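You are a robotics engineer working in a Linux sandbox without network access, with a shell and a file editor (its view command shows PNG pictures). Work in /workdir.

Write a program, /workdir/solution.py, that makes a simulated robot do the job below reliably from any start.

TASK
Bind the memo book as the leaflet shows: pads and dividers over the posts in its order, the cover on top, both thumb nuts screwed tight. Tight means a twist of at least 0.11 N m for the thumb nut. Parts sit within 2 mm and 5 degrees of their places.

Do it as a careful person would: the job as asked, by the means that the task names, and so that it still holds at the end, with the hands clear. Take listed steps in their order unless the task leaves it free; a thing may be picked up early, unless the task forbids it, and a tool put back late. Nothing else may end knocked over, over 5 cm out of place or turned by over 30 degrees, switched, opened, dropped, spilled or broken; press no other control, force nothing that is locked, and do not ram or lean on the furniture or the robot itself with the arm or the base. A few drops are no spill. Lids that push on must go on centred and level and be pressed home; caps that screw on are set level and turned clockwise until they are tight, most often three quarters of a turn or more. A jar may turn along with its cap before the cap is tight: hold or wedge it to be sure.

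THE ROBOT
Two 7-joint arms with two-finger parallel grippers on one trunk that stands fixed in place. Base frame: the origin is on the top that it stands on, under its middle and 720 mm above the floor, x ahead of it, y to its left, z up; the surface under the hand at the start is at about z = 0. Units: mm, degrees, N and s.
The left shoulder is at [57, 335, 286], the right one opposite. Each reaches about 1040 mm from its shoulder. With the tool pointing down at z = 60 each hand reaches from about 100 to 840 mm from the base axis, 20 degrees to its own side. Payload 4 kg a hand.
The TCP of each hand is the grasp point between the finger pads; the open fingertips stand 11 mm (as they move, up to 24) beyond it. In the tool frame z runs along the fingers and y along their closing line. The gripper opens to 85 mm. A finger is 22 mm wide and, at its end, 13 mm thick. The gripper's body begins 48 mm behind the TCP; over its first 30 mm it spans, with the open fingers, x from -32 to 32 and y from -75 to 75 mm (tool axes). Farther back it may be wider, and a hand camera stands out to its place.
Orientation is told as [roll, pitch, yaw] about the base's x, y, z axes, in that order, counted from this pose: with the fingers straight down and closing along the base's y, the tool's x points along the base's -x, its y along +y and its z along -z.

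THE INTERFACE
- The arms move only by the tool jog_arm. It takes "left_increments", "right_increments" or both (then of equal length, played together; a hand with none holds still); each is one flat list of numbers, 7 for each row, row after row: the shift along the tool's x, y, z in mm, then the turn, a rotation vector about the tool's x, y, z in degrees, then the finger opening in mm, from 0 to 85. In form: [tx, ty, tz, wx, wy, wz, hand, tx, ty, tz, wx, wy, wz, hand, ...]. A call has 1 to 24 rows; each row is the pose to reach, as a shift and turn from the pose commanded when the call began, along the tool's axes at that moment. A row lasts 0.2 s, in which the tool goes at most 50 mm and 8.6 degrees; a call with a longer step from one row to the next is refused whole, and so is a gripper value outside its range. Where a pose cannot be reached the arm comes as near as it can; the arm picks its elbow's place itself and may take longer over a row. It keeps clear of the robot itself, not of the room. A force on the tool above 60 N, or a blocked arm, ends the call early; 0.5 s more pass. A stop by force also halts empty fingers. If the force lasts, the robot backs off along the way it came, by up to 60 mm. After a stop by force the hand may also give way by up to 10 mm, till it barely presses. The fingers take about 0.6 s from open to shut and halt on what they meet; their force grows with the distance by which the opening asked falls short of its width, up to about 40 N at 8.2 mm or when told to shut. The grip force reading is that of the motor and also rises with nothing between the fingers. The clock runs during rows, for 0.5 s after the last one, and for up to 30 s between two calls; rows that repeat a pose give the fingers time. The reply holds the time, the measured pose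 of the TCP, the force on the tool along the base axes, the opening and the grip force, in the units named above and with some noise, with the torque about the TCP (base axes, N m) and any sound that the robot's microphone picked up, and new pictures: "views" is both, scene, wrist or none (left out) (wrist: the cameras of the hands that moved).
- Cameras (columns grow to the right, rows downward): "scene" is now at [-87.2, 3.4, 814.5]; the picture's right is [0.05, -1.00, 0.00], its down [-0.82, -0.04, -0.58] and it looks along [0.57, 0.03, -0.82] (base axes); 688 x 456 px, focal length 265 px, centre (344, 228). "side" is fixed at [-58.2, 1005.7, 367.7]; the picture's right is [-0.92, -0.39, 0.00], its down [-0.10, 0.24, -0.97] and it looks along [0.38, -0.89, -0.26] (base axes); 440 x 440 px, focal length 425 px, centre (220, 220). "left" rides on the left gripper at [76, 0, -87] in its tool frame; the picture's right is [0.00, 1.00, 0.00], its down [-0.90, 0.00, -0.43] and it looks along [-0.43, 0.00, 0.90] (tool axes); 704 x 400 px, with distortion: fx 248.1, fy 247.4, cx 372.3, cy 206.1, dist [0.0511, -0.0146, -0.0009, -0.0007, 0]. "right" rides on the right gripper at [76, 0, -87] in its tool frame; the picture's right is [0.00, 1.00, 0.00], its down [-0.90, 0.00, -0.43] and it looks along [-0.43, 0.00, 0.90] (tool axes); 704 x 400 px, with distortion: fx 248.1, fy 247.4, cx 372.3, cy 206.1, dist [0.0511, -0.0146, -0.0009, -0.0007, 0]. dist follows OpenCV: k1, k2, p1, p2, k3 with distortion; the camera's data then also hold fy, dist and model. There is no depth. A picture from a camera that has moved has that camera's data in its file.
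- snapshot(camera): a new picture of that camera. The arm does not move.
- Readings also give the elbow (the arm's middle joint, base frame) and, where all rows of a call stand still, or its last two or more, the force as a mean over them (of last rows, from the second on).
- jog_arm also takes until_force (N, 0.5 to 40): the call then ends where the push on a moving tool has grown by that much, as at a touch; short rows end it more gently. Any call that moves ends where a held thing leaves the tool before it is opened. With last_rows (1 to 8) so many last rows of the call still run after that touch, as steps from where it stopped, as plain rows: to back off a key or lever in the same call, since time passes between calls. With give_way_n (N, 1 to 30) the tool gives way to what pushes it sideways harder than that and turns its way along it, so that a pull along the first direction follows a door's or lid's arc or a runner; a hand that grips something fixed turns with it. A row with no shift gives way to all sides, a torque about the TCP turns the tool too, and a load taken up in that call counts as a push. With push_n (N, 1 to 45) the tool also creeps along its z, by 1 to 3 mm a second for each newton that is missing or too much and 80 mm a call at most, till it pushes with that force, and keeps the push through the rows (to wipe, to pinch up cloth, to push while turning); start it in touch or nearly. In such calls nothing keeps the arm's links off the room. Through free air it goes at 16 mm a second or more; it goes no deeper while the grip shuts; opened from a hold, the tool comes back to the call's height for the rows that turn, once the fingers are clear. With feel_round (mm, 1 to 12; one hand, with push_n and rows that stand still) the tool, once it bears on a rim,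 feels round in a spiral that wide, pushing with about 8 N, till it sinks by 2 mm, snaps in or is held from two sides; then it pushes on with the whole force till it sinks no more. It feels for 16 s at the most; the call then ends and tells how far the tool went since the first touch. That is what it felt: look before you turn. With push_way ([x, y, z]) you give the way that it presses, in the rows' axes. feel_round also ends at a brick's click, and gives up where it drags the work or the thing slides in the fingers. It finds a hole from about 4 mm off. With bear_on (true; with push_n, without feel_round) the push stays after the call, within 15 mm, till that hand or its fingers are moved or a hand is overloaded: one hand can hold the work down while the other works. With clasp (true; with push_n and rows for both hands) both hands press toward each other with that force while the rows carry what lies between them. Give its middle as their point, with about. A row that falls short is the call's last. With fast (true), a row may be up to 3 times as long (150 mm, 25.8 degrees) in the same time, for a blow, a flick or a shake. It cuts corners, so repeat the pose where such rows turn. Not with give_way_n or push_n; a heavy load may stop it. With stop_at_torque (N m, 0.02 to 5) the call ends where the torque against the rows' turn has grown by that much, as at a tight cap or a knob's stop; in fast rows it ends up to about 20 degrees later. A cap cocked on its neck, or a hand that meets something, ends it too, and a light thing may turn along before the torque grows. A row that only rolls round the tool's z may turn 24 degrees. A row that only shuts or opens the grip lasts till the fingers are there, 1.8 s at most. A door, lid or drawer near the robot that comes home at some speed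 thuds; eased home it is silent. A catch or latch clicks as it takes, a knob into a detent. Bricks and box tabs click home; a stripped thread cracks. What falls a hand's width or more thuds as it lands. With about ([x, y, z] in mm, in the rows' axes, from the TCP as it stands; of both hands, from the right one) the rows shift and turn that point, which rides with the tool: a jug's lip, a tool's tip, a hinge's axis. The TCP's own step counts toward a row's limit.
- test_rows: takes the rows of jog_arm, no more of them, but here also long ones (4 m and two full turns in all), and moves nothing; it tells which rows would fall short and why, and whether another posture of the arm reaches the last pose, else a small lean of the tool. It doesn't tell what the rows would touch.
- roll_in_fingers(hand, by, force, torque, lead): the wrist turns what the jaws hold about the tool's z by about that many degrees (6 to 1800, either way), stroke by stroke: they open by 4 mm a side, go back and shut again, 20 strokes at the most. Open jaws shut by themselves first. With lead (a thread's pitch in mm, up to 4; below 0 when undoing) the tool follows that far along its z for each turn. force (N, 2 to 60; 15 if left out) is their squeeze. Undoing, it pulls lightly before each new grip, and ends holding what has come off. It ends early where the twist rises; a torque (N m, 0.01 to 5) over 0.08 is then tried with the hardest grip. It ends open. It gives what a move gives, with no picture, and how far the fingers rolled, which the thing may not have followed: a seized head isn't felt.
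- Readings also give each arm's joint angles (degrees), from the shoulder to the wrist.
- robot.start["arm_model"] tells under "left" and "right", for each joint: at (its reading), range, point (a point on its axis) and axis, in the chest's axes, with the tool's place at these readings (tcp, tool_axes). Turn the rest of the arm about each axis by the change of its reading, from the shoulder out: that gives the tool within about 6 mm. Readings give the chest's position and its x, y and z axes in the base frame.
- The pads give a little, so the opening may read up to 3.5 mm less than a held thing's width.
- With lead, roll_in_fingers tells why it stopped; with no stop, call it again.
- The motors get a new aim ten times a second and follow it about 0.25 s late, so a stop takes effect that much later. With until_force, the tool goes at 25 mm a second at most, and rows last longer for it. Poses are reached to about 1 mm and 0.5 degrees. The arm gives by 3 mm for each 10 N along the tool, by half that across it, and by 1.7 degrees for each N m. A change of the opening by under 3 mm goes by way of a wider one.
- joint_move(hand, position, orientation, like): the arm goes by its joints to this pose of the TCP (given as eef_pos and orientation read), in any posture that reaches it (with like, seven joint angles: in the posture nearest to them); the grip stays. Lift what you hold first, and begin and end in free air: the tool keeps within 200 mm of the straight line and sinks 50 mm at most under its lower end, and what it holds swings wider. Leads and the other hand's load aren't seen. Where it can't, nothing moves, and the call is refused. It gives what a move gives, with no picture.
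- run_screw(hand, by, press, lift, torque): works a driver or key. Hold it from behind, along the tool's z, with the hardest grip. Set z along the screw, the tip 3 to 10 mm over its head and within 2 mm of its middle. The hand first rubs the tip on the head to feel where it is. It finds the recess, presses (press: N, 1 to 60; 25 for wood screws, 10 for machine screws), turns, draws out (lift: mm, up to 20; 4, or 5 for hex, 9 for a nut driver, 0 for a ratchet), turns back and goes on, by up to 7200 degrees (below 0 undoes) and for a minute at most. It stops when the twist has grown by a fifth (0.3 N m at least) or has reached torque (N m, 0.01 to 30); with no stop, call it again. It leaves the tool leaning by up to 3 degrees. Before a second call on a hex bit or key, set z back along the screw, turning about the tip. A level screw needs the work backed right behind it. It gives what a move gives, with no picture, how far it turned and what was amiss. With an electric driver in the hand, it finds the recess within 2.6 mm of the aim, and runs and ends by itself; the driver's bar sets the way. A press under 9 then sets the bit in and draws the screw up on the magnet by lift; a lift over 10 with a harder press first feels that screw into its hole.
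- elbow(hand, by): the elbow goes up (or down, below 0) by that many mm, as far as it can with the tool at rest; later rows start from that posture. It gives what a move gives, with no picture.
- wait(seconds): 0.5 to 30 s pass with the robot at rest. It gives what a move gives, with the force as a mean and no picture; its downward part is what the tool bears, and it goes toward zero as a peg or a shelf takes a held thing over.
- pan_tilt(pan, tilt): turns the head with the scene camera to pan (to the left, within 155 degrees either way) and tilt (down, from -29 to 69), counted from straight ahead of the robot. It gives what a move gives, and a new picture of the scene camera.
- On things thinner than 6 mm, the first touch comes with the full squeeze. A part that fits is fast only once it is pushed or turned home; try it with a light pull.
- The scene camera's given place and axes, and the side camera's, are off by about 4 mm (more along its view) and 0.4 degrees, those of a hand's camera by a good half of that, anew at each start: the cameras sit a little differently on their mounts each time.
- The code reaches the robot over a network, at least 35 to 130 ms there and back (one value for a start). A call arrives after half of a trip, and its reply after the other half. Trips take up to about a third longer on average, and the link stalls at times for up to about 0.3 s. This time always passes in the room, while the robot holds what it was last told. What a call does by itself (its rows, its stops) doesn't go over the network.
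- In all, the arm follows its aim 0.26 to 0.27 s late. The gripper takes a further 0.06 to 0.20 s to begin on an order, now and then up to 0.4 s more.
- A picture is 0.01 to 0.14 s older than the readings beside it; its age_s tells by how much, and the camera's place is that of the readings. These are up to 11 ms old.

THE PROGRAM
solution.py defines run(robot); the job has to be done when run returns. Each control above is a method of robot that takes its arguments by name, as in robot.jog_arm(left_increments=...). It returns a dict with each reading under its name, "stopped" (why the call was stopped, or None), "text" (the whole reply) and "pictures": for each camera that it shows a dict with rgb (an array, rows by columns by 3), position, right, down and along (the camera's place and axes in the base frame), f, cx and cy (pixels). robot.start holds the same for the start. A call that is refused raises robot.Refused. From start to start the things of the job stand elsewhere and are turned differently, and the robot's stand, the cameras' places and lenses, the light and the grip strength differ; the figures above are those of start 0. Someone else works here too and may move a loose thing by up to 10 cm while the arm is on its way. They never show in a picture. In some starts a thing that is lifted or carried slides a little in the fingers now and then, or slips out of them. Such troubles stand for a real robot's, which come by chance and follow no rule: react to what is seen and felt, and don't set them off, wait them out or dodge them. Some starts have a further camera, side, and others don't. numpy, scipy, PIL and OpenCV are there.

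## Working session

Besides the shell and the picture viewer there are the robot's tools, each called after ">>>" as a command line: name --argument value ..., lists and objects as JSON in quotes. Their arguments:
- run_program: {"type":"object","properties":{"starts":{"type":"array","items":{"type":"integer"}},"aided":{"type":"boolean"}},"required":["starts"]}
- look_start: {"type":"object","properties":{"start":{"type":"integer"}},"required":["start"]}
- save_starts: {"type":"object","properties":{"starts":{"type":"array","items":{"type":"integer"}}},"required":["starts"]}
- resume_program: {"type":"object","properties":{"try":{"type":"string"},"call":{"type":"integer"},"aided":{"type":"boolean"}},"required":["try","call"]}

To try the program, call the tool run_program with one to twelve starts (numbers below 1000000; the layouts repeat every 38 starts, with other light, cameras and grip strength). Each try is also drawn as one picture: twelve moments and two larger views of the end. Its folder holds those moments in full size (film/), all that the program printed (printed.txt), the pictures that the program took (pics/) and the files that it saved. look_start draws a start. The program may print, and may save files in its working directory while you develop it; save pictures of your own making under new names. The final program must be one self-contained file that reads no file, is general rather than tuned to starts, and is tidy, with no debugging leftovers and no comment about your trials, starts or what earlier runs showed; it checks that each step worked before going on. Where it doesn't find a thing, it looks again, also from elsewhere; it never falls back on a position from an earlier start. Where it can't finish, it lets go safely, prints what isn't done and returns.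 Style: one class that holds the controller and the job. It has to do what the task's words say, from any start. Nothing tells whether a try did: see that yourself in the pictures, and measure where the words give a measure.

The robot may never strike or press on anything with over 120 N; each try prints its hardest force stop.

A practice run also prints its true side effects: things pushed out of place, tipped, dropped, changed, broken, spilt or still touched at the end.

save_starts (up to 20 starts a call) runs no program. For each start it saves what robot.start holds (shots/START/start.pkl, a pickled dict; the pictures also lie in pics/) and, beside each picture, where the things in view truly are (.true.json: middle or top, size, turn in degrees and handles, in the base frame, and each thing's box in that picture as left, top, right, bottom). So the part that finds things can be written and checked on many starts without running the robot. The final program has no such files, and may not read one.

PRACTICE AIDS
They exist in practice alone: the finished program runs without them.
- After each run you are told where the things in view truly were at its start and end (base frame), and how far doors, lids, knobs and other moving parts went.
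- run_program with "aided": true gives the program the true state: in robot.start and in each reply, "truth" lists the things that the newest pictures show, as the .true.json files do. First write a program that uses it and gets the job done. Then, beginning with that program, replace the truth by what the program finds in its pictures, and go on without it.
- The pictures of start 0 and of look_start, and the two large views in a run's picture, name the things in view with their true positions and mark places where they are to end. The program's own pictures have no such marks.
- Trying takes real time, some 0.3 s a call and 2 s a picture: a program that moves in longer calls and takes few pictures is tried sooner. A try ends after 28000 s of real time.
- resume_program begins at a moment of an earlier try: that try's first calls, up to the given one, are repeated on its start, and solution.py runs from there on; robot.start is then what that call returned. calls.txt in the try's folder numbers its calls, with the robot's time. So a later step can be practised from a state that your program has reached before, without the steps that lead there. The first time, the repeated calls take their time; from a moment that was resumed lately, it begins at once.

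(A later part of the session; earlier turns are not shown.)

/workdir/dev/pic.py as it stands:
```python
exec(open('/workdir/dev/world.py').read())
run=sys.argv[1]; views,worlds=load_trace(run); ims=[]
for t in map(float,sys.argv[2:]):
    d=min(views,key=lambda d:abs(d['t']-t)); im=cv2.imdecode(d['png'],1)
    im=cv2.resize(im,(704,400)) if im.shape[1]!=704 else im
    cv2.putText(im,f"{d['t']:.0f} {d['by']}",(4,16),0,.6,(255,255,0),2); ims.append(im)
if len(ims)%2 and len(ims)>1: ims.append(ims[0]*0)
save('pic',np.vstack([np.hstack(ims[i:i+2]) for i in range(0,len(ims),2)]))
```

View /workdir/v/pic.png

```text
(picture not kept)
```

```bash
cd /workdir; cat dev/parts/m_motion.py
```

```text
class MemoBinder:
    """Holds the controller, what is known of the bench, and the job."""

    def __init__(self, robot):
        self.robot = robot
        self.state = robot.start
        self.arms = {hand: self.read_arm_model(hand) for hand in HANDS}
        self.mounts = {hand: inverse(self.pose(hand)) @ self.stated_camera(self.state["pictures"][hand]) for hand in HANDS}
        self.opening = dict.fromkeys(HANDS, 85.0)
        self.active = None
        self.book = self.bench = self.leaflet = None
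        self.parking = {hand: self.parking_place(hand) for hand in HANDS}
        self.sheets, self.nuts, self.boards, self.close_views = {}, [], [], []
        self.held, self.last_places, self.misses = None, {}, []
        self.bound, self.started, self.tight = [], [], []

    # ---------------------------------------------------------------------------------------------------- readings

    def pose(self, hand):
        rotation = Rotation.from_euler("xyz", self.state[f"{hand}_orientation"], degrees=True).as_matrix()
        return frame(self.state[f"{hand}_eef_pos"], rotation @ TOOL_DOWN)

    def joints(self, hand):
        return np.array(self.state[f"{hand}_joint angles"], float)

    def width(self, hand):
        return self.state[f"{hand}_gripper_width"]

    def force(self, hand):
        return np.array(self.state[f"{hand}_ft_force"], float)

    def read_arm_model(self, hand):
        told = self.state["arm_model"][hand]
        points = np.array(told["point"], float)
        chest = frame(self.state["chest position"], np.array(self.state["chest axes"], float).T)
        tool = frame(told["tcp"], Rotation.from_matrix(np.array(told["tool_axes"], float).T).as_matrix())
        return SimpleNamespace(points=points, axes=unit(np.array(told["axis"], float)), at=np.array(told["at"], float),
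                               limits=np.array(told["range"], float), chest=chest, tool=tool, postures={},
                               shoulder=apply(chest, [*points[0, :2], points[1, 2]]),
                               upper_arm=np.linalg.norm(points[3] - points[1]),
                               forearm=np.linalg.norm(points[5] - points[3]),
                               hand_length=np.linalg.norm(tool[:3, 3] - points[5]))

    @staticmethod
    def stated_camera(picture):
        axes = np.array([picture["right"], picture["down"], picture["along"]], float).T
        return frame(picture["position"], Rotation.from_matrix(axes).as_matrix())

    def view(self, camera):
        """The newest picture of a camera, with its place and lens."""
        if camera not in self.state["pictures"]:
            self.call("snapshot", camera=camera)
        picture = self.state["pictures"][camera]
        lens = np.array([[picture["f"], 0, picture["cx"]], [0, picture.get("fy", picture["f"]), picture["cy"]], [0, 0, 1]])
        view = SimpleNamespace(rgb=np.ascontiguousarray(picture["rgb"], np.uint8), lens=lens, camera=camera,
                               dist=np.array(picture.get("dist", np.zeros(5)), float),
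                               tool=self.stated_camera(picture), mount=STILL, opening=None)
        if camera in HANDS:
            view.tool, view.mount, view.opening = self.pose(camera), self.mounts[camera], self.width(camera)
        return prepare(view)

    # ------------------------------------------------------------------------------------------------------ moving

    def call(self, control, **arguments):
        """Uses a control and keeps its readings; a refusal counts as a stop."""
        try:
            reply = getattr(self.robot, control)(**arguments)
        except self.robot.Refused as refusal:
            return {"stopped": "refused", "text": str(refusal)}
        self.state = reply if "left_eef_pos" in reply else {**self.state, "pictures": reply["pictures"]}
        return reply

    def rows(self, hand, poses):
        """Rows for a hand's poses; their rotation vectors run on past half a turn."""
        back, rows, last = inverse(self.pose(hand)), [], np.zeros(3)
        for step in (back @ pose for pose in poses):
            vector = turn_vector(step[:3, :3])
            last = min((vector, vector - 360 * unit(vector)), key=lambda option: np.linalg.norm(option - last))
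            rows += [*step[:3, 3], *last, self.opening[hand]]
        return {f"{hand}_increments": [float(value) for value in rows]}

    def jog(self, hand, poses, opening=None, hold=0, look=False, **options):
        """Moves a hand through poses and tells whether it got to the last one."""
        if opening is not None:
            self.opening[hand] = float(np.clip(opening, 0, 85))
        poses = list(poses) + [poses[-1]] * hold
        for first in range(0, len(poses), 20):
            part = line(self.pose(hand), poses[first], 49, 8.5) + poses[first + 1:first + 20]
            pictures = {"views": "wrist"} if look and first + 20 >= len(poses) else {}
            reply = self.call("jog_arm", **self.rows(hand, part), **pictures, **options)
            distance, angle = pose_gap(self.pose(hand), part[-1])
            if reply["stopped"] or distance > 8 or angle > 4:
                return False
        return True

    def move(self, hand, target, step=45.0, **options):
        return self.jog(hand, line(self.pose(hand), target, step), **options)

    def align(self, hand, target, **options):
        """Goes to a pose nearby and trims away what the arm falls short by."""
        for _ in range(3):
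            if not self.move(hand, target, 20, hold=1, **options):
                return False
            distance, angle = pose_gap(self.pose(hand), target)
            if distance < 0.35 and angle < 0.25:
                break
        return True

    def creep(self, hand, target, force, slow=8.0):
        """Goes to a pose, slowly over the last part, and tells whether it got there without a touch."""
        start = self.pose(hand)
        way = target[:3, 3] - start[:3, 3]
        near = shifted(target, -unit(way) * slow)
        poses = line(start, near, 4.5) + line(near, target, 1.3) if np.linalg.norm(way) > slow + 2 else line(start, target, 1.3)
        return self.jog(hand, poses, until_force=force)

    def set_opening(self, hand, opening):
        return self.jog(hand, [self.pose(hand)], opening=opening, hold=1)

    def raise_elbow(self, hand):
        """Brings an elbow that has swung aside back up."""
        upright = upright_posture(self.arms[hand], self.pose(hand))
        if upright is None or joint_room(self.arms[hand], upright) < 3:
            return
        elbows = [arm_state(self.arms[hand], joints)[1][3] for joints in (self.joints(hand), upright)]
        if np.linalg.norm(elbows[1] - elbows[0]) > 70 and abs(upright[6] - self.joints(hand)[6]) < 150:
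            self.call("elbow", hand=hand, by=float(max(elbows[1][2] - elbows[0][2], 5) + 5))

    # ------------------------------------------------------------------------------------------- planning the ways

    def cards(self):
        """Boxes for the leaflet and the card beside it, with the room behind them."""
        leaflet, span = (self.bench @ frame((150, 0, 0)), 510) if self.leaflet is None else (self.leaflet, 420)
        return [box(leaflet @ CARD_LEAN @ frame((100, 0, 148)), (204, span, 302)),
                box(self.bench @ frame((198, 610, 0)) @ CARD_LEAN @ frame((100, 0, 160)), (204, 226, 324))]

    def sill(self):
        return box(self.bench @ frame((500, 0, 195)), (200, 3000, 36))

    def tall_things(self):
        """Boxes for what even the arm's links can meet: the camera's mast, the walls, the window sill and the cards."""
        mast = box(frame((-45, 0, 450), turn([0, -8, 0])), (44, 44, 720))
        if self.bench is None:
            return [mast]
        return [mast, box(self.bench @ frame((550, 0, 400)), (200, 3000, 1600)), box(self.bench @ frame((0, -720, 400)), (3000, 200, 1600)),
                self.sill(), *self.cards()]

    def room(self):
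        """Boxes for all that a hand keeps clear of on its ways."""
        beads = [] if self.bench is None else [box(self.bench @ frame((10, 570, 15)), (154, 104, 30))]
        return [*self.tall_things(), *beads, box(frame((0, 0, 25)), (86, 86, 50)), box(frame((0, 0, 85)), (144, 60, 60)),
                *[box(frame((*arm.shoulder[:2], 160)), (90, 90, 320)) for arm in self.arms.values()]]

    def way_up(self, low, opening, direction=None):
        """A near and a high pose by which a hand comes to a low one or leaves it, and the least gap to the room on that way.

        The way runs along the fingers or in the given direction where it can, and else away from the window sill and the cards.
        """
        slants = unit(grid((0, -0.35), (0, 0.3, -0.3), [1])) @ self.bench[:3, :3].T
        ways = []
        for direction in (-low[:3, 2] if direction is None else direction, *slants[np.abs(slants @ low[:3, 1]) < 0.4]):
            near, high = shifted(low, 32 * direction), shifted(low, 74 * direction)
            while clearance([shifted(high, UP * z) for z in (0, 30, 60)], OPEN_HAND, [self.sill()]) < 15:
                high = shifted(high, -15 * self.bench[:3, 0])
            gap = clearance(line(low, near, 11) + line(near, high, 15), hand_spheres(opening), self.room())
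            ways.append(SimpleNamespace(near=near, high=high, gap=gap))
            if gap > 10:
                break
        return max(ways, key=lambda way: way.gap)

    def rehearse(self, hand, poses, body):
        """Whether a way keeps the joints off their limits, and the hand and the links off the room and the other arm."""
        arm, joints, room = self.arms[hand], self.joints(hand), self.room()
        if clearance(poses, body, room) < min(9.0, clearance([poses[0], poses[-1]], body, room) - 1):
            return False
        least, straightest, spheres = min(2.5, joint_room(arm, joints) - 0.3), min(14, joints[3] - 2), []
        for pose in poses:
            joints = follow(arm, joints, pose)
            if joint_room(arm, joints) < least or joints[3] < straightest:
                return False
            spheres.append(arm_spheres(arm, joints))
        other = arm_spheres(self.arms[OTHER[hand]], self.joints(OTHER[hand]))
        at_first, at_worst = (min(clearance([STILL], np.vstack([each[:LINK_SPHERES] for each in part]), self.tall_things()),
                                  sphere_gap(np.vstack(part), other) - 5) for part in (spheres[:1], spheres))
        return at_worst > min(5.0, at_first - 1)

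    def crossing(self, hand, start, goal, spin, via):
        """A way between two poses that turns the tool by spin and bends round the arm's own shoulder."""
        arm = self.arms[hand]
        (yaw, lean), goal_lean = yaw_and_lean(start), yaw_and_lean(goal)[1]
        corners = np.array([start[:3, 3], *via, goal[:3, 3]])
        along = np.r_[0, np.cumsum(np.linalg.norm(np.diff(corners, axis=0), axis=1) + 1e-6)]
        count = int(np.ceil(max(along[-1] / 44, np.hypot(spin, np.linalg.norm(goal_lean - lean)) / 7.8, 1)))
        nearest = min(230, *[np.linalg.norm((corner - arm.shoulder)[:2]) - 1 for corner in corners[[0, -1]]])
        poses = [start]
        for u in np.arange(1, count) / count:
            place = [np.interp(u * along[-1], along, corners[:, axis]) for axis in range(3)]
            pose = frame(place, turn(lean + (goal_lean - lean) * u) @ turn(UP * (yaw + spin * u)) @ TOOL_DOWN)
            outward = unit((pose[:3, 3] - arm.shoulder) * [1, 1, 0] + [1e-3, 0, 0])
            while wrist_reach(arm, pose) < 262 or np.linalg.norm((pose[:3, 3] - arm.shoulder)[:2]) < nearest:
                pose = shifted(pose, outward * 4)
            poses += line(poses[-1], pose, 48, 8.4)
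        return poses[1:] + line(poses[-1], goal, 48, 8.4)

    def ways(self, hand, goal, height, body):
        """Yields rehearsed ways that rise to a height, cross and come down."""
        arm, start = self.arms[hand], self.pose(hand)
        short = wrap(yaw_and_lean(goal)[0] - yaw_and_lean(start)[0])
        sweep = heading(goal[:3, 3] - arm.shoulder) - heading(start[:3, 3] - arm.shoulder)
        spins = [spin for spin in (short, short - 360 * np.sign(short))
                 if abs(self.joints(hand)[6] + arm.axes[6, 2] * (spin - sweep) * 0.75) < 185]
        for rise, detour in itertools.product((0, 70, 160), (False, True)):
            first, last = (shifted(pose, UP * max(0, height + rise - pose[2, 3])) for pose in (start, goal))
            via = [(270, *pose[1:3, 3]) for pose in (first, last)] if detour else []
            for spin in spins:
                poses = (line(start, first) if first[2, 3] > start[2, 3] else []) \
                    + self.crossing(hand, first, last, spin, via) + (line(last, goal) if last[2, 3] > goal[2, 3] else [])
                if self.rehearse(hand, [start] + poses, body):
                    yield poses

    def robot_agrees(self, hand, poses):
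        """Asks the robot whether it can follow a way; it knows its own body best."""
        picked = [poses[i] for i in np.unique(np.linspace(0, len(poses) - 1, 24).round().astype(int))]
        try:
            return "would fall short" not in self.robot.test_rows(**self.rows(hand, picked))["text"]
        except self.robot.Refused:
            return False

    def travel(self, hand, goal, height=105.0, load=np.zeros((0, 4)), opening=None, look=False):
        """Goes to a pose through free air."""
        body = np.vstack([hand_spheres(max(self.width(hand), opening or 0)), load])
        for poses in itertools.islice(self.ways(hand, goal, height, body), 5):
            if self.robot_agrees(hand, poses):
                return self.jog(hand, poses, opening=opening, hold=int(look), look=look)
        return False

    def strain(self, hand, pose, opening=85.0, by_feel=False):
        """How near an arm comes to its limits and to the room at a pose, with its elbow up; infinite where it is too near."""
        arm = self.arms[hand]
        gap = clearance([pose], hand_spheres(opening), self.room()) + 6 * by_feel if within_reach(arm, pose) else 0.0
        joints = rough_posture(arm, pose) if gap > 6 else None
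        if joints is None:
            return np.inf
        spheres = arm_spheres(arm, joints)
        gap = min(gap, clearance([STILL], spheres[:LINK_SPHERES], self.tall_things()),
                  sphere_gap(spheres, self.parking[OTHER[hand]].spheres) / 4)
        shares = np.array([ramp(gap, 14, 6), ramp(joint_room(arm, joints), 10, 3), ramp(abs(joints[6]), 155, 167), ramp(joints[3], 55, 24)])
        return 3 * shares.max() if shares.max() < 1 else np.inf

    def reachable(self, hand, pose, opening=85.0):
        return self.strain(hand, pose, opening) < np.inf

    def parking_place(self, hand):
        """Where a hand waits, on its own side and out of the other one's way."""
        arm = self.arms[hand]
        y = SIDE[hand] * (300.0 if self.bench is None else max(300.0, SIDE[hand] * self.bench[1, 3] + 380))
        place = np.array([arm.shoulder[0] + np.sqrt(max(130 ** 2, 320 ** 2 - (y - arm.shoulder[1]) ** 2)), y, 260.0])
        yaw = float(wrap(heading(place - arm.shoulder) + 180))
        joints = upright_posture(arm, tool_pose(place, yaw))
        return SimpleNamespace(place=place, yaw=yaw, joints=joints, spheres=arm_spheres(arm, joints))

    def park(self, hand):
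        """Takes a hand to its parking place and tells whether it is there."""
        parking = self.parking[hand]
        if np.linalg.norm(self.pose(hand)[:3, 3] - parking.place) < 30:
            return True
        self.raise_elbow(hand)
        swing = wrap(yaw_and_lean(self.pose(hand))[0] - heading(self.pose(hand)[:3, 3] - self.arms[hand].shoulder) - 180)
        if any(self.travel(hand, tool_pose(parking.place, parking.yaw + option), 130) for option in (np.clip(swing, -120, 120), 0)):
            return True
        self.move(hand, shifted(self.pose(hand), UP * max(0.0, 180 - self.pose(hand)[2, 3])), 20)
        self.call("joint_move", hand=hand, position=parking.place.tolist(), orientation=[0.0, 0.0, parking.yaw], like=parking.joints.tolist())
        return np.linalg.norm(self.pose(hand)[:3, 3] - parking.place) < 30

    def take_turn(self, hand):
        """Lets a hand work, once the other one is out of its way."""
        if not (self.park(OTHER[hand]) or self.park(hand) and self.park(OTHER[hand])):
            raise RuntimeError(f"the {OTHER[hand]} arm could not be moved out of the way")
        self.raise_elbow(hand)
        self.active = hand

    def hands_by_reach(self, place):
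        """Both hands, first the one that works more easily at a place."""
        def effort(hand):
            return abs(np.linalg.norm((place - self.arms[hand].shoulder)[:2]) - 400) - 80 * (hand == self.active)
        return sorted(HANDS, key=effort)

    def viewpoints(self, hand, target, distance, shifts, yaw):
        """Yields sets of tool poses from which the hand's camera sees a point, those nearest to a yaw first."""
        ranked = sorted((abs(wrap(turned)) / 2.5 + extra + more, yaw + turned, pitch, far) for turned in range(0, 360, 30)
                        for pitch, extra in ((0, 0), (15, 20), (-18, 25), (30, 80)) for far, more in ((1, 0), (1.3, 35), (1.7, 110)))
        for _, yaw, pitch, far in ranked:
            aim = self.mounts[hand][:3, 3] + distance * far * (turn([0, -19, 0]) @ UP)
            poses = [tool_pose(target, yaw, pitch) @ frame(-aim + [0, shift * far, 0]) for shift in shifts]
            if all(pose[2, 3] > 85 and self.reachable(hand, pose) for pose in poses):
                yield sorted(poses, key=lambda pose: pose_gap(pose, self.pose(hand))[0])

    def look_at(self, hand, target, distance=200.0, shifts=(55.0, -55.0), yaw=None):
        """Pictures of a point from places side by side; none where the hand cannot get there."""
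        yaw = yaw_and_lean(self.pose(hand))[0] if yaw is None else yaw
        for poses in itertools.islice(self.viewpoints(hand, np.array(target, float), distance, shifts, yaw), 6):
            self.take_turn(hand)
            views = []
            for pose in poses:
                if not self.travel(hand, pose, opening=85, look=True):
                    break
                views.append(self.view(hand))
            if len(views) == len(poses):
                return views
        return []

    def look_with_either(self, target, *details, first=None):
        hands = sorted(self.hands_by_reach(np.array(target, float)), key=lambda hand: hand != first)
        return next(filter(None, (self.look_at(hand, target, *details) for hand in hands)), [])
```

```bash
cd /workdir; awk '/bring green/{n=1} n' runs/022_start46/log.txt | cut -c1-330 | head -120
```

```text
 375.8  bring green thread
 375.8   next move[green(113.0,124.5,17.2 y-114 t29.6) s0.89 book=True ['r7.0', 'r8.3', 'l10.5'] grasp[r<109.7,117.2,20.5 y-114 t1> c7.0 u8 p-0 r-30 o65 b4.6]] 5.0s
 385.4   =take_in 2items [113.  124.5  17.2] 160 -> None green(113.5,124.5,18.1 y-114 t29.5)s0.95 err[ 0.5 -0.5  1.1]y-0t1
 385.4   next move[green(113.5,124.5,18.1 y-114 t29.5) s0.95 book=False [] push[r<74.9,141.9,25.0 y-24 t0> c2.8 by[ 32. -14.   0.] to(140.9,112.2,18.3 y-115 t12.9)]] 11.9s
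 385.4   shove green(113.5,124.5,18.1 y-114 t29.5) s0.95 push[r<74.9,141.9,25.0 y-24 t0> c2.8 by[ 32. -14.   0.] to(140.9,112.2,18.3 y-115 t12.9)]
 404.5     fit green(113.6,124.1,17.7 y-113 t29.8) s0.90  err[ 0.6 -0.9  0.7]y1t1
 404.5    =still_there green(113.5,124.5,18.0 y-114 t29.5) s0.95 view -> True  err[ 0.5 -0.5  1. ]y-0t1
 412.6    =creep right <74.9,141.9,25.0 y-24 t0> 3.5 10 -> True <75.0,141.7,25.3 y-24 t0> F[ 0.8  0.5 -0.3] w0.1
 413.6    =reach_down right <74.9,141.9,25.0 y-24 t0> 0 -> True <75.0,141.9,25.5 y-24 t0> F[ 0.  -1.6  1.4] w0.1
 415.9    =creep right <106.9,127.5,25.5 y-24 t0> 6 0 -> True <106.8,127.5,25.1 y-24 t0> F[-0.9  1.1  1.2] w0.1
 419.4   next move[green(140.9,112.2,18.3 y-115 t12.9) s0.95 book=True ['r0.4', 'l0.8', 'l0.9', 'r2.3'] grasp[r<140.3,108.4,35.1 y-114 t13> c0.4 u-0 p0 r0 o69 b4.7]] 3.7s
 428.1   =take_in 2items [140.9 112.2  18.3] 160 -> None 
 428.1   next move[green(113.5,124.5,18.1 y-114 t29.5) s0.52 book=True ['r8.0', 'r9.5', 'l10.6'] grasp[r<112.3,121.6,21.4 y-114 t10> c8.0 u3 p-10 r-30 o65 b5.8]] 4.3s
 441.7   =take_in 2items [113.5 124.5  18.1] 160 -> None  missing ['green'] nuts2
 441.7   search green
 449.5    =take_in 2items [113.5 124.5   0. ] 220 -> None nut(338.0,38.1,7.6 y0 t0.0)s0.79 err[ 0.   0.1 -0.4]y0t0 missing ['green'] nuts2
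 465.3    =take_in 2items [113.5 124.5   0. ] 220 -> None  missing ['green'] nuts2
 465.3    sweep <lambda>
 480.2     =travel left <186.0,-243.6,189.8 y-154 t0> -> False <123.9,-118.8,189.2 y-154 t0> F[ 0.1 -0.1  0.5] w85.2 q[  90.   26.   11.   96.   -6.   59. -103.]
 486.3     =take_in 2items [ 139.9 -189.8    0. ] 220 -> None nut(336.5,35.4,10.0 y-162 t90.0)s0.91 err[-1.5 -2.6  2. ]y0t90 nut(236.8,-242.5,7.3 y-0 t0.0)s0.84 err[-0.2 -0.5 -0.7]y0t0 missing ['green'] nuts2
 500.2     =take_in 2items [ 329.9 -229.8    0. ] 220 -> None nut(237.1,-241.9,7.5 y0 t0.0)s0.88 err[ 0.1  0.1 -0.5]y0t0 missing ['green'] nuts2
 508.4     =take_in 2items [ 579.9 -449.8    0. ] 220 -> None blue(473.6,-506.4,18.8 y60 t13.5)s0.93 err[ 0.6  0.6 -0.2]y-0t0 missing ['green'] nuts2
 516.8     =take_in 2items [ 349.9 -479.8    0. ] 220 -> None blue(473.5,-507.1,19.7 y60 t13.5)s0.93 err[ 0.5 -0.1  0.7]y-0t0 purple(205.5,-443.3,19.3 y-89 t0.5)s0.93 err[0.6 0.2 0.3]y-0t0 missing ['green'] nuts2
 523.9     =take_in 2items [ 119.9 -459.8    0. ] 220 -> None purple(204.9,-442.7,18.6 y-89 t0.6)s0.96 err[-0.   0.8 -0.5]y-0t1 nut(237.2,-241.0,7.5 y-0 t0.0)s0.80 err[ 0.2  1.  -0.5]y0t0 missing ['green'] nuts2
 536.6     =take_in 2items [139.9 -49.8   0. ] 220 -> None green(122.4,111.4,10.6 y-99 t52.6)s0.46 err[ -5.6  -9.6 -17.4]y-0t-26 nut(236.4,-241.8,7.2 y-0 t0.0)s0.91 err[-0.6  0.2 -0.8]y0t0
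 536.6   next move[green(122.4,111.4,10.6 y-99 t52.6) s0.46 book=True [] ] 0.6s
 553.0   =take_in 2items [122.4 111.4  10.6] 160 -> None  missing ['green'] nuts2
 553.0   search green
 558.5    =take_in 2items [122.4 111.4   0. ] 220 -> None nut(336.1,39.0,7.6 y0 t0.0)s0.82 err[-1.9  1.  -0.4]y0t0 missing ['green'] nuts2
 567.9    =take_in 2items [122.4 111.4   0. ] 220 -> None  missing ['green'] nuts2
 567.9    sweep <lambda>
 583.2     =take_in 2items [ 139.9 -189.8    0. ] 220 -> None nut(236.5,-241.7,7.4 y0 t0.0)s0.90 err[-0.5  0.3 -0.6]y0t0 missing ['green'] nuts2
 596.3     =take_in 2items [ 329.9 -229.8    0. ] 220 -> None nut(237.2,-241.6,7.2 y-0 t0.0)s0.91 err[ 0.2  0.4 -0.8]y0t0 missing ['green'] nuts2
 606.2     =take_in 2items [ 579.9 -449.8    0. ] 220 -> None blue(473.2,-506.5,19.6 y60 t13.9)s0.80 err[0.2 0.5 0.6]y-0t1 missing ['green'] nuts2
 615.4     =take_in 2items [ 349.9 -479.8    0. ] 220 -> None blue(472.6,-506.5,17.8 y60 t12.3)s0.94 err[-0.4  0.5 -1.2]y-0t-1 purple(204.4,-442.9,20.0 y-89 t0.8)s0.94 err[-0.5  0.6  1. ]y-0t1 missing ['green'] nuts2
 622.2     =take_in 2items [ 119.9 -459.8    0. ] 220 -> None purple(204.9,-442.9,18.5 y-89 t0.8)s0.96 err[ 0.   0.6 -0.6]y-0t1 nut(236.6,-241.8,7.5 y0 t0.0)s0.85 err[-0.4  0.2 -0.5]y0t0 missing ['green'] nuts2
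 642.7     =take_in 2items [139.9 -49.8   0. ] 220 -> None nut(336.4,37.6,7.4 y-0 t0.0)s0.89 err[-1.6 -0.4 -0.6]y0t0 nut(234.3,-241.7,7.5 y0 t0.0)s0.88 err[-2.7  0.3 -0.5]y0t0 missing ['green'] nuts2
 651.9     =take_in 2items [329.9  -9.8   0. ] 220 -> None nut(336.6,38.3,7.3 y0 t0.0)s0.91 err[-1.4  0.3 -0.7]y0t0 missing ['green'] nuts2
 660.5     =take_in 2items [579.9 210.2   0. ] 220 -> None cover(494.5,175.1,13.1 y-137 t20.2)s0.88 err[-0.5  0.1  1.1]y-0t0 missing ['green'] nuts2
 669.6     =take_in 2items [349.9 240.2   0. ] 220 -> None cover(495.0,174.1,11.7 y-137 t19.7)s0.86 err[-0.  -0.9 -0.3]y-0t-0 nut(336.6,38.6,7.5 y0 t0.0)s0.88 err[-1.4  0.6 -0.5]y0t0 missing ['green'] nuts2
 685.8     =travel right <190.2,230.7,187.4 y112 t0> -> False <61.7,180.2,189.5 y112 t0> F[ 0.6 -0.5 -0.8] w85.3 q[ 59.  45. -57.  82.  38.  73. 172.]
 698.8     =take_in 2items [119.9 220.2   0. ] 220 -> None green(100.5,123.1,0.3 y-97 t17.5)s0.48 err[-27.5   2.1 -27.7]y2t-62
 698.8   next move[green(100.5,123.1,0.3 y-97 t17.5) s0.48 book=True [] ] 1.0s
 708.8   =take_in 2items [100.5 123.1   0.3] 160 -> None  missing ['green'] nuts2
 708.8   search green
 716.6    =take_in 2items [100.5 123.1   0. ] 220 -> None  missing ['green'] nuts2
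 726.6    =take_in 2items [100.5 123.1   0. ] 220 -> None  missing ['green'] nuts2
 726.6    sweep <lambda>
 742.0     =take_in 2items [ 139.9 -189.8    0. ] 220 -> None nut(235.7,-242.8,7.7 y-0 t0.0)s0.85 err[-1.3 -0.8 -0.3]y0t0 missing ['green'] nuts2
 755.3     =take_in 2items [ 329.9 -229.8    0. ] 220 -> None nut(236.7,-241.6,7.4 y-0 t0.0)s0.92 err[-0.3  0.4 -0.6]y0t0 missing ['green'] nuts2
 765.5     =take_in 2items [ 579.9 -449.8    0. ] 220 -> None blue(473.7,-506.4,20.8 y60 t13.9)s0.78 err[0.7 0.6 1.8]y0t1 missing ['green'] nuts2
 772.6     =take_in 2items [ 349.9 -479.8    0. ] 220 -> None blue(472.9,-506.9,17.8 y60 t12.5)s0.86 err[-0.1  0.1 -1.2]y-0t-0 purple(203.0,-442.3,17.8 y-90 t1.6)s0.95 err[-1.9  1.2 -1.3]y-1t2 missing ['green'] nuts2
 778.6     =take_in 2items [ 119.9 -459.8    0. ] 220 -> None purple(205.1,-442.9,18.9 y-89 t0.8)s0.95 err[ 0.1  0.6 -0.2]y-0t1 nut(237.2,-241.4,7.5 y-0 t0.0)s0.83 err[ 0.2  0.6 -0.5]y0t0 missing ['green'] nuts2
 792.1     =take_in 2items [139.9 -49.8   0. ] 220 -> None green(123.3,151.0,16.9 y70 t37.4)s0.48 err[ -4.7  30.  -11.1]y169t-42 nut(337.9,37.5,7.7 y0 t0.0)s0.93 err[-0.1 -0.5 -0.3]y0t0
 792.1   next move[green(123.3,151.0,16.9 y70 t37.4) s0.48 book=True ['l6.2', 'r7.7', 'r7.9', 'l12.4'] grasp[l<119.7,168.4,38.1 y67 t41> c6.2 u21 p-10 r3 o69 b4.8]] 3.3s
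 805.1   =take_in 2items [123.3 151.   16.9] 160 -> None  missing ['green'] nuts2
 805.1   search green
 822.0    =take_in 2items [123.3 151.    0. ] 220 -> None nut(334.7,40.0,10.4 y168 t90.0)s0.79 err[-3.3  2.   2.4]y0t90 missing ['green'] nuts2
 838.7    =take_in 2items [123.3 151.    0. ] 220 -> None  missing ['green'] nuts2
 838.7    sweep <lambda>
 853.3     =travel left <189.2,-240.6,189.8 y-150 t0> -> False <119.9,-119.0,191.3 y-150 t0> F[-0.2 -0.5  0.2] w85.2 q[  95.   26.   19.   96.  -10.   59. -103.]
 858.1     =take_in 2items [ 139.9 -189.8    0. ] 220 -> None nut(237.0,-242.2,7.6 y-0 t0.0)s0.90 err[ 0.  -0.2 -0.4]y0t0 nut(338.3,34.2,10.3 y-160 t90.0)s0.88 err[ 0.3 -3.8  2.3]y0t90 missing ['green'] nuts2
 872.9     =take_in 2items [ 329.9 -229.8    0. ] 220 -> None nut(237.1,-241.8,7.4 y-0 t0.0)s0.90 err[ 0.1  0.2 -0.6]y0t0 missing ['green'] nuts2
 880.0     =take_in 2items [ 579.9 -449.8    0. ] 220 -> None blue(474.0,-506.9,18.8 y60 t13.0)s0.89 err[ 1.   0.1 -0.2]y-0t-0 missing ['green'] nuts2
 888.7     =take_in 2items [ 349.9 -479.8    0. ] 220 -> None blue(473.3,-507.0,20.3 y60 t13.3)s0.85 err[ 0.3 -0.   1.3]y-0t0 purple(205.4,-443.2,18.6 y-89 t0.7)s0.91 err[ 0.5  0.3 -0.5]y-0t1 missing ['green'] nuts2
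 897.0     =take_in 2items [ 119.9 -459.8    0. ] 220 -> None purple(205.7,-443.4,19.4 y-89 t0.5)s0.95 err[0.8 0.1 0.4]y-0t1 missing ['green'] nuts2
 910.1     =take_in 2items [139.9 -49.8   0. ] 220 -> None nut(235.9,-241.7,7.2 y-0 t0.0)s0.94 err[-1.1  0.3 -0.8]y0t0 missing ['green'] nuts2
 918.0     =take_in 2items [329.9  -9.8   0. ] 220 -> None green(105.1,131.5,4.4 y-107 t15.0)s0.52 err[-22.9  10.5 -23.6]y-8t-64 nut(338.1,38.7,7.5 y-0 t0.0)s0.92 err[ 0.1  0.7 -0.5]y0t0 nut(237.0,-240.6,7.5 y0 t0.0)s0.78 err[ 0.   1.4 -0.5]y0t0
 918.0   next move[green(105.1,131.5,4.4 y-107 t15.0) s0.52 book=True ['r4.3', 'r5.8', 'l15.8', 'l16.3'] grasp[r<112.9,162.5,23.8 y71 t7> c4.3 u-35 p10 r5 o69 b7.9]] 4.2s
 936.6   =take_in 2items [105.1 131.5   4.4] 160 -> None  missing ['green'] nuts2
 936.6   search green
 946.9    =take_in 2items [105.1 131.5   0. ] 220 -> None  missing ['green'] nuts2
 958.9    =take_in 2items [105.1 131.5   0. ] 220 -> None  missing ['green'] nuts2
 958.9    sweep <lambda>
 977.0     =take_in 2items [ 139.9 -189.8    0. ] 220 -> None nut(236.5,-241.9,7.0 y0 t0.0)s0.90 err[-0.5  0.1 -1. ]y0t0 missing ['green'] nuts2
 994.3     =take_in 2items [ 329.9 -229.8    0. ] 220 -> None purple(204.9,-442.4,20.3 y-89 t0.7)s0.96 err[0.  1.1 1.3]y-0t1 nut(236.5,-241.5,7.6 y0 t0.0)s0.92 err[-0.5  0.5 -0.4]y0t0 missing ['green'] nuts2
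1004.2     =take_in 2items [ 579.9 -449.8    0. ] 220 -> None blue(472.9,-506.4,19.2 y60 t13.5)s0.77 err[-0.1  0.6  0.2]y0t1 missing ['green'] nuts2
1014.8     =take_in 2items [ 349.9 -479.8    0. ] 220 -> None blue(472.7,-506.7,18.4 y60 t12.9)s0.85 err[-0.3  0.3 -0.6]y-0t-0 purple(204.4,-442.9,19.6 y-90 t1.0)s0.96 err[-0.6  0.6  0.5]y-1t1 missing ['green'] nuts2
1022.1     =take_in 2items [ 119.9 -459.8    0. ] 220 -> None purple(204.8,-443.0,19.5 y-89 t0.4)s0.97 err[-0.1  0.5  0.5]y-0t0 nut(237.0,-241.2,7.5 y0 t0.0)s0.85 err[ 0.   0.8 -0.5]y0t0 missing ['green'] nuts2
1043.8     =take_in 2items [139.9 -49.8   0. ] 220 -> None nut(234.6,-241.7,7.6 y0 t0.0)s0.88 err[-2.4  0.3 -0.4]y0t0 nut(335.8,37.6,7.6 y0 t0.0)s0.87 err[-2.2 -0.4 -0.4]y0t0 missing ['green'] nuts2
1054.9     =take_in 2items [329.9  -9.8   0. ] 220 -> None cover(497.1,175.9,9.8 y-137 t20.3)s0.89 err[ 2.1  0.9 -2.2]y0t0 nut(337.0,38.0,7.2 y-0 t0.0)s0.92 err[-1.  -0.  -0.8]y0t0 missing ['green'] nuts2
1064.8     =take_in 2items [579.9 210.2   0. ] 220 -> None cover(494.7,175.0,12.2 y-137 t19.8)s0.89 err[-0.3  0.   0.2]y-0t-0 missing ['green'] nuts2
1074.4     =take_in 2items [349.9 240.2   0. ] 220 -> None cover(495.0,174.2,11.8 y-137 t19.9)s0.86 err[-0.  -0.8 -0.2]y-0t-0 nut(336.5,38.6,7.7 y0 t0.0)s0.87 err[-1.5  0.6 -0.3]y0t0 missing ['green'] nuts2
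1090.8     =take_in 2items [119.9 220.2   0. ] 220 -> None  missing ['green'] nuts2
1100.4  END bound 4 tight 0 real 1486 cpu 403 pics 166 mem 610
```

```bash
cd /workdir; export OMP_NUM_THREADS=1 OPENBLAS_NUM_THREADS=1; python dev/pic.py 022_start46 384 404 426 428 440 441
```

```text
(no output)
```

View /workdir/v/pic.png

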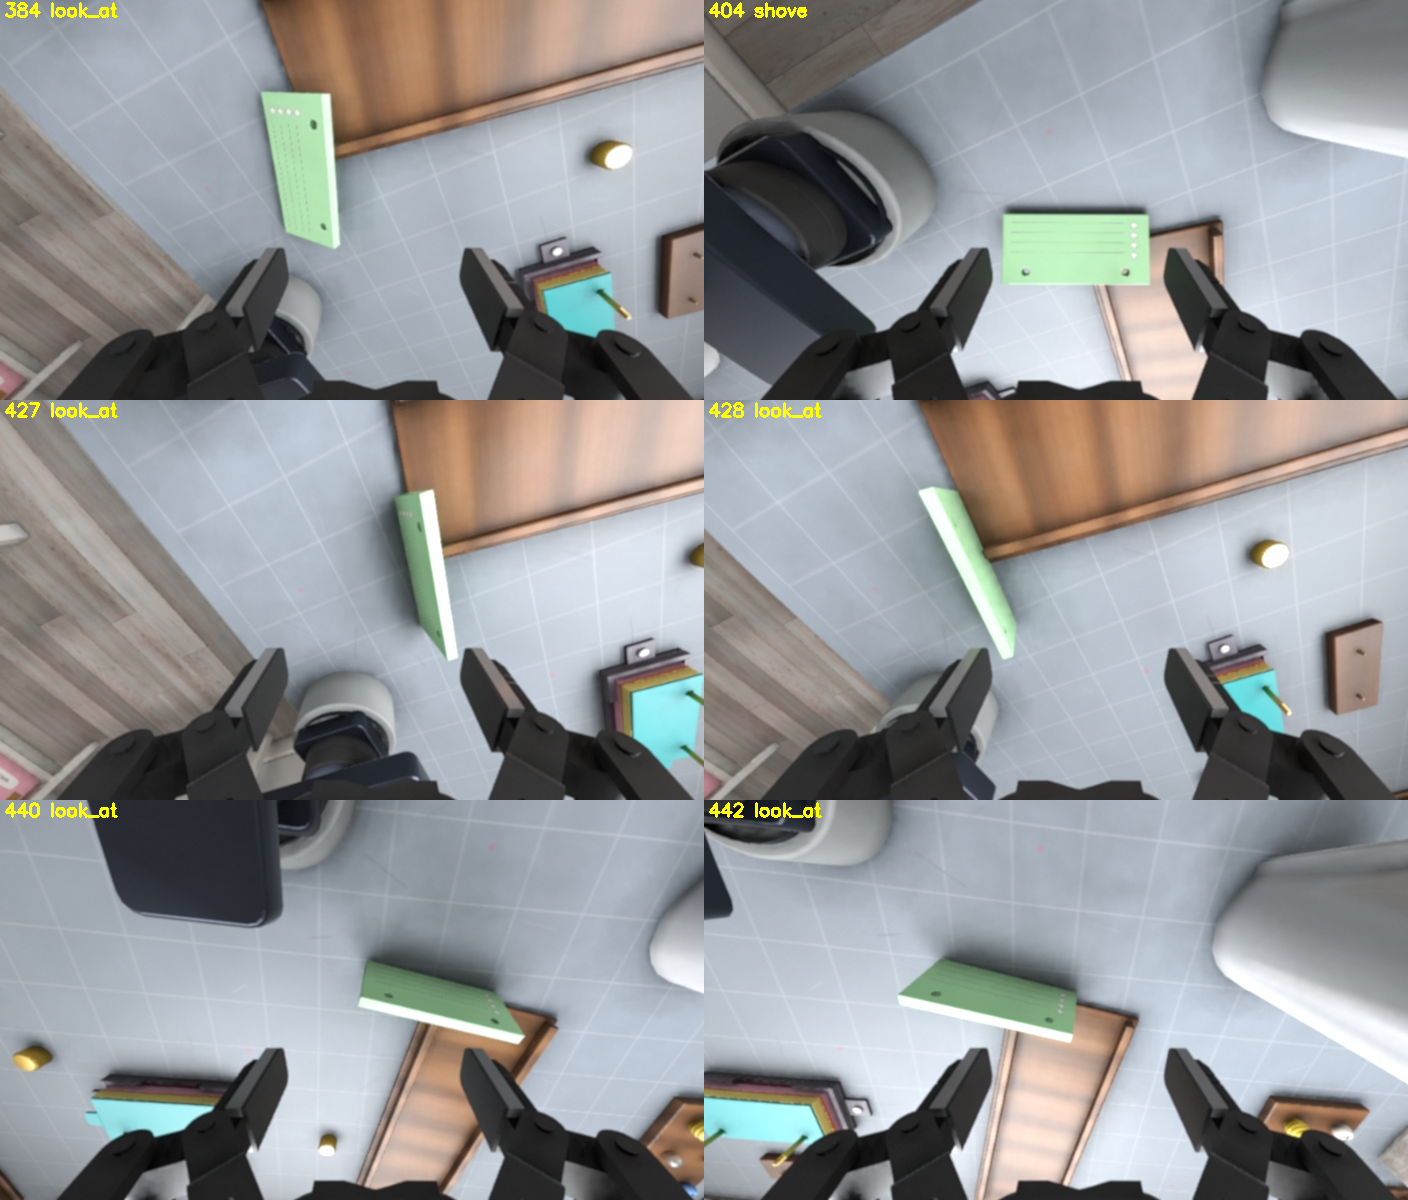

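```bash
cd /workdir; grep -A7 " shove " runs/01[7-9]_*/log.txt runs/02*/log.txt | grep -E "shove|take_in" | cut -c1-250; cat dev/layout.py dev/t23.py
```

```text
runs/017_start165/log.txt: 477.6   shove green(84.7,-111.6,4.8 y82 t1.0) s0.85 push[l<128.3,-117.6,30.9 y172 t0> c6.8 by[-35.   5.   0.] to(55.0,-107.4,4.0 y82 t0.0)]
runs/017_start165/log.txt- 543.0   =take_in 2items [  55.  -107.4    4. ] 160 -> None green(54.7,-107.9,4.3 y82 t0.6)s0.91 err[-0.3  0.1  0.3]y-0t1
runs/017_start79/log.txt: 859.3   shove cover(623.7,-28.8,4.5 y74 t5.3) s0.95 push[r<594.8,-93.5,28.9 y74 t35> c8.4 by[17. 58.  0.] to(639.0,24.0,1.5 y74 t0.0)]
runs/017_start79/log.txt- 899.8   =take_in 2items [639.   24.    1.5] 160 -> None cover(631.9,22.5,1.8 y76 t0.1)s0.93 err[-0.1 -0.5 -0.2]y-1t0
runs/017_start82/log.txt: 384.8   shove green(168.8,363.3,3.7 y-90 t0.4) s0.96 push[r<130.6,353.4,28.9 y180 t35> c6.4 by[60. -0.  0.] to(223.8,363.1,4.0 y-90 t0.0)]
runs/017_start82/log.txt- 442.8   =take_in 2items [168.8 363.4   3.6] 160 -> None green(169.0,363.5,4.6 y-90 t0.2)s0.96 err[-0.   0.5  0.6]y0t0 nut(317.5,312.7,7.9 y0 t0.0)s0.92 err[-0.5  0.7 -0.1]y0t0
runs/017_start82/log.txt: 442.8   shove green(169.0,363.5,4.6 y-90 t0.2) s0.96 push[r<130.9,353.4,28.9 y-180 t35> c8.9 by[60.  0.  0.] to(224.0,363.7,4.0 y-90 t0.0)]
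runs/017_start82/log.txt- 501.3   =take_in 2items [168.9 363.2   4.1] 160 -> None green(168.7,363.5,4.4 y-90 t0.2)s0.96 err[-0.3  0.5  0.4]y-0t0 nut(317.5,312.1,7.2 y-0 t0.0)s0.93 err[-0.5  0.1 -0.8]y0t0
runs/017_start82/log.txt: 501.3   shove green(168.7,363.5,4.4 y-90 t0.2) s0.96 push[l<130.5,373.6,28.9 y-0 t35> c8.9 by[60. -0.  0.] to(223.7,363.5,4.0 y-90 t0.0)]
runs/017_start82/log.txt- 570.9   =take_in 2items [223.7 363.5   4. ] 160 -> None green(221.0,359.9,5.0 y-96 t0.5)s0.94 err[ 0.  -0.1  1. ]y-0t0 nut(317.4,312.0,7.6 y0 t0.0)s0.79 err[-0.6 -0.  -0.4]y0t0
runs/022_start46/log.txt: 385.4   shove green(113.5,124.5,18.1 y-114 t29.5) s0.95 push[r<74.9,141.9,25.0 y-24 t0> c2.8 by[ 32. -14.   0.] to(140.9,112.2,18.3 y-115 t12.9)]
runs/022_start46/log.txt- 428.1   =take_in 2items [140.9 112.2  18.3] 160 -> None 
exec(open('/workdir/dev/world.py').read())
import json
_W=load_trace('017_start9')[1][0]
ORDER=['pink','orange','yellow','teal','green','purple','blue','cover']
def layout(n):
    lists=[json.load(open(f))['things'] for f in sorted(glob.glob(f'/workdir/shots/{n}/pics/*.true.json'))]
    key=lambda t:(t['name'],tuple(t['centre'])); th={key(t):t for l in lists for t in l}
    # order the things by merging the lists
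    import functools
    before={(key(a),key(c)) for l in lists for i,a in enumerate(l) for c in l[i+1:]}
    things=sorted(th.values(),key=lambda t:sum((key(o),key(t)) in before for o in th.values() if o['name']==t['name']))
    of=lambda name:[t for t in things if t['name']==name]
    b=binder(pickle.loads(pickle.dumps(_W))); b.sheets={}; b.nuts=[]; b.boards=[]; b.bound=[]; b.started=[]; b.misses=[]
    bk=of('back cover')[0]['centre'] if of('back cover') else np.array(of('nut board')[0]['centre'])-[110,0,0] if of('nut board') else None
    if bk is None: bk={13:(290,-420)}.get(n)
    if bk is None: return None
    b.place_book(frame((bk[0],bk[1],8),turn(UP*-90)))
    lf=of('leaflet')[0] if of('leaflet') else dict(centre=[bk[0]+317,bk[1]],yaw=-90)
    b.leaflet=frame((*lf['centre'][:2],0),turn(UP*(lf['yaw']+90)))@frame((-117,0,0))
    for t in of('page rest'): b.boards.append(SimpleNamespace(name='rest',pose=frame((*t['centre'][:2],3),turn(UP*(t['yaw']+90)))))
    b.boards.append(SimpleNamespace(name='nut board',pose=frame((bk[0]+110,bk[1],4),turn(UP*90))))
    todo=list(zip(PADS,of('punched note pad')))+list(zip(DIVIDERS,of('tab divider')))+[('cover',t) for t in of('front cover')]
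    for name,t in sorted(todo,key=lambda x:(x[0] not in DIVIDERS,x[1]['centre'][2])):
        P=frame(t['centre'],turn(UP*t['yaw']))@frame((-6.5*(name in DIVIDERS),0,0))
        under=[s for x in b.boards for s in boxes_of(x)]+jig_boxes(b.book)
        opts=[dropped(name,P,height_map(under+[s for x in sub for s in boxes_of(x)],P[:3,3])) for sub in ([],list(b.sheets.values()),[x for x in b.sheets.values() if x.name in DIVIDERS])]
        P=min(opts,key=lambda Q:abs(Q[2,3]-t['centre'][2])+0.3*abs(tilt_of(Q[:3,2])-t['tilt']))
        b.sheets[name]=SimpleNamespace(name=name,pose=P,score=.9,views=b.close_views,off=abs(P[2,3]-t['centre'][2]))
    for t in of('thumb nut'):
        st=t['tilt']<45; b.nuts.append(SimpleNamespace(name='nut',pose=frame(t['centre'],np.eye(3) if st else turn(UP*t['yaw'])@turn([0,90,0])),standing=st,score=.9,views=b.close_views))
    return b
def play(b,verbose=False):
    notes=[]
    for name in ORDER+['nut','nut']:
        if b.wanted(name) is None: notes.append(f'no {name}'); continue
        for _ in range(5):
            m=b.next_move(b.wanted(name)); t=m.thing
            if verbose: print('   ',_s(m)[5:])
            if m.push: notes.append(f'push {t.name} c{m.push.cost:.1f}'); t.pose=m.push.result; continue
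            if not m.grasps: notes.append(f'**STUCK {t.name}{_p(t.pose)}')
            elif m.grasps[0].cost>6 or not m.for_book: notes.append(f"{'' if m.for_book else 'aside '}{t.name} c{m.grasps[0].cost:.1f}")
            if m.for_book or not m.grasps:
                if name=='nut': b.nuts=[x for x in b.nuts if x is not t]; b.started.append(len(b.started))
                else: b.sheets.pop(t.name,None); b.bound.append(name)
                break
            g=m.grasps[0]; b.sheets.pop(t.name,None); b.nuts=[x for x in b.nuts if x is not t]
            b.held=SimpleNamespace(hand=g.hand,name=t.name,width=g.width,grip=g.grip); pose0=b.pose; b.pose=lambda h:g.tool
            tool=next(b.free_places(),None); del b.pose; b.held=None
            if tool is None: notes.append('**NO PLACE'); break
            P=tool@g.grip; t.standing=True; t.pose=frame((*P[:2,3],(NUT_HEIGHT if t.name=='nut' else SHEET_SIZE[t.name][2])/2),np.eye(3) if t.name=='nut' else turn(UP*heading(P[:3,0])))
            if t.name=='nut': b.nuts.append(t)
            else: b.sheets[t.name]=t
    return notes
if __name__=='__main__' and sys.argv[0].endswith('layout.py'):
    ns=[int(a) for a in sys.argv[1:] if a!='-v']
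    for n in ns or range(38):
        b=layout(n); t0=time.time()
        if b is None: print(n,'no book'); continue
        off=[f'{s.name}~{s.off:.0f}' for s in b.sheets.values() if s.off>2.5]
        print(n,b.book[:2,3],off or '',play(b,'-v' in sys.argv),f'{time.time()-t0:.0f}s',flush=True)
exec(open('/workdir/dev/world.py').read())
for arg in sys.argv[1:]:
    run,t=arg.split(':'); views,worlds=load_trace(run); w=min(worlds,key=lambda w:abs(w['t']-float(t)))
    b=binder(w); b.place_book(b.book); b.misses=[]; t0=time.time(); m=b.next_move(b.wanted(w['wanted']))
    print(f"{run} {w['t']:.0f} {time.time()-t0:.1f}s",_s(m)[5:])
    print('   ',[_s(g) for g in b.grasps(b.wanted(w['wanted']),True)][:2])
```

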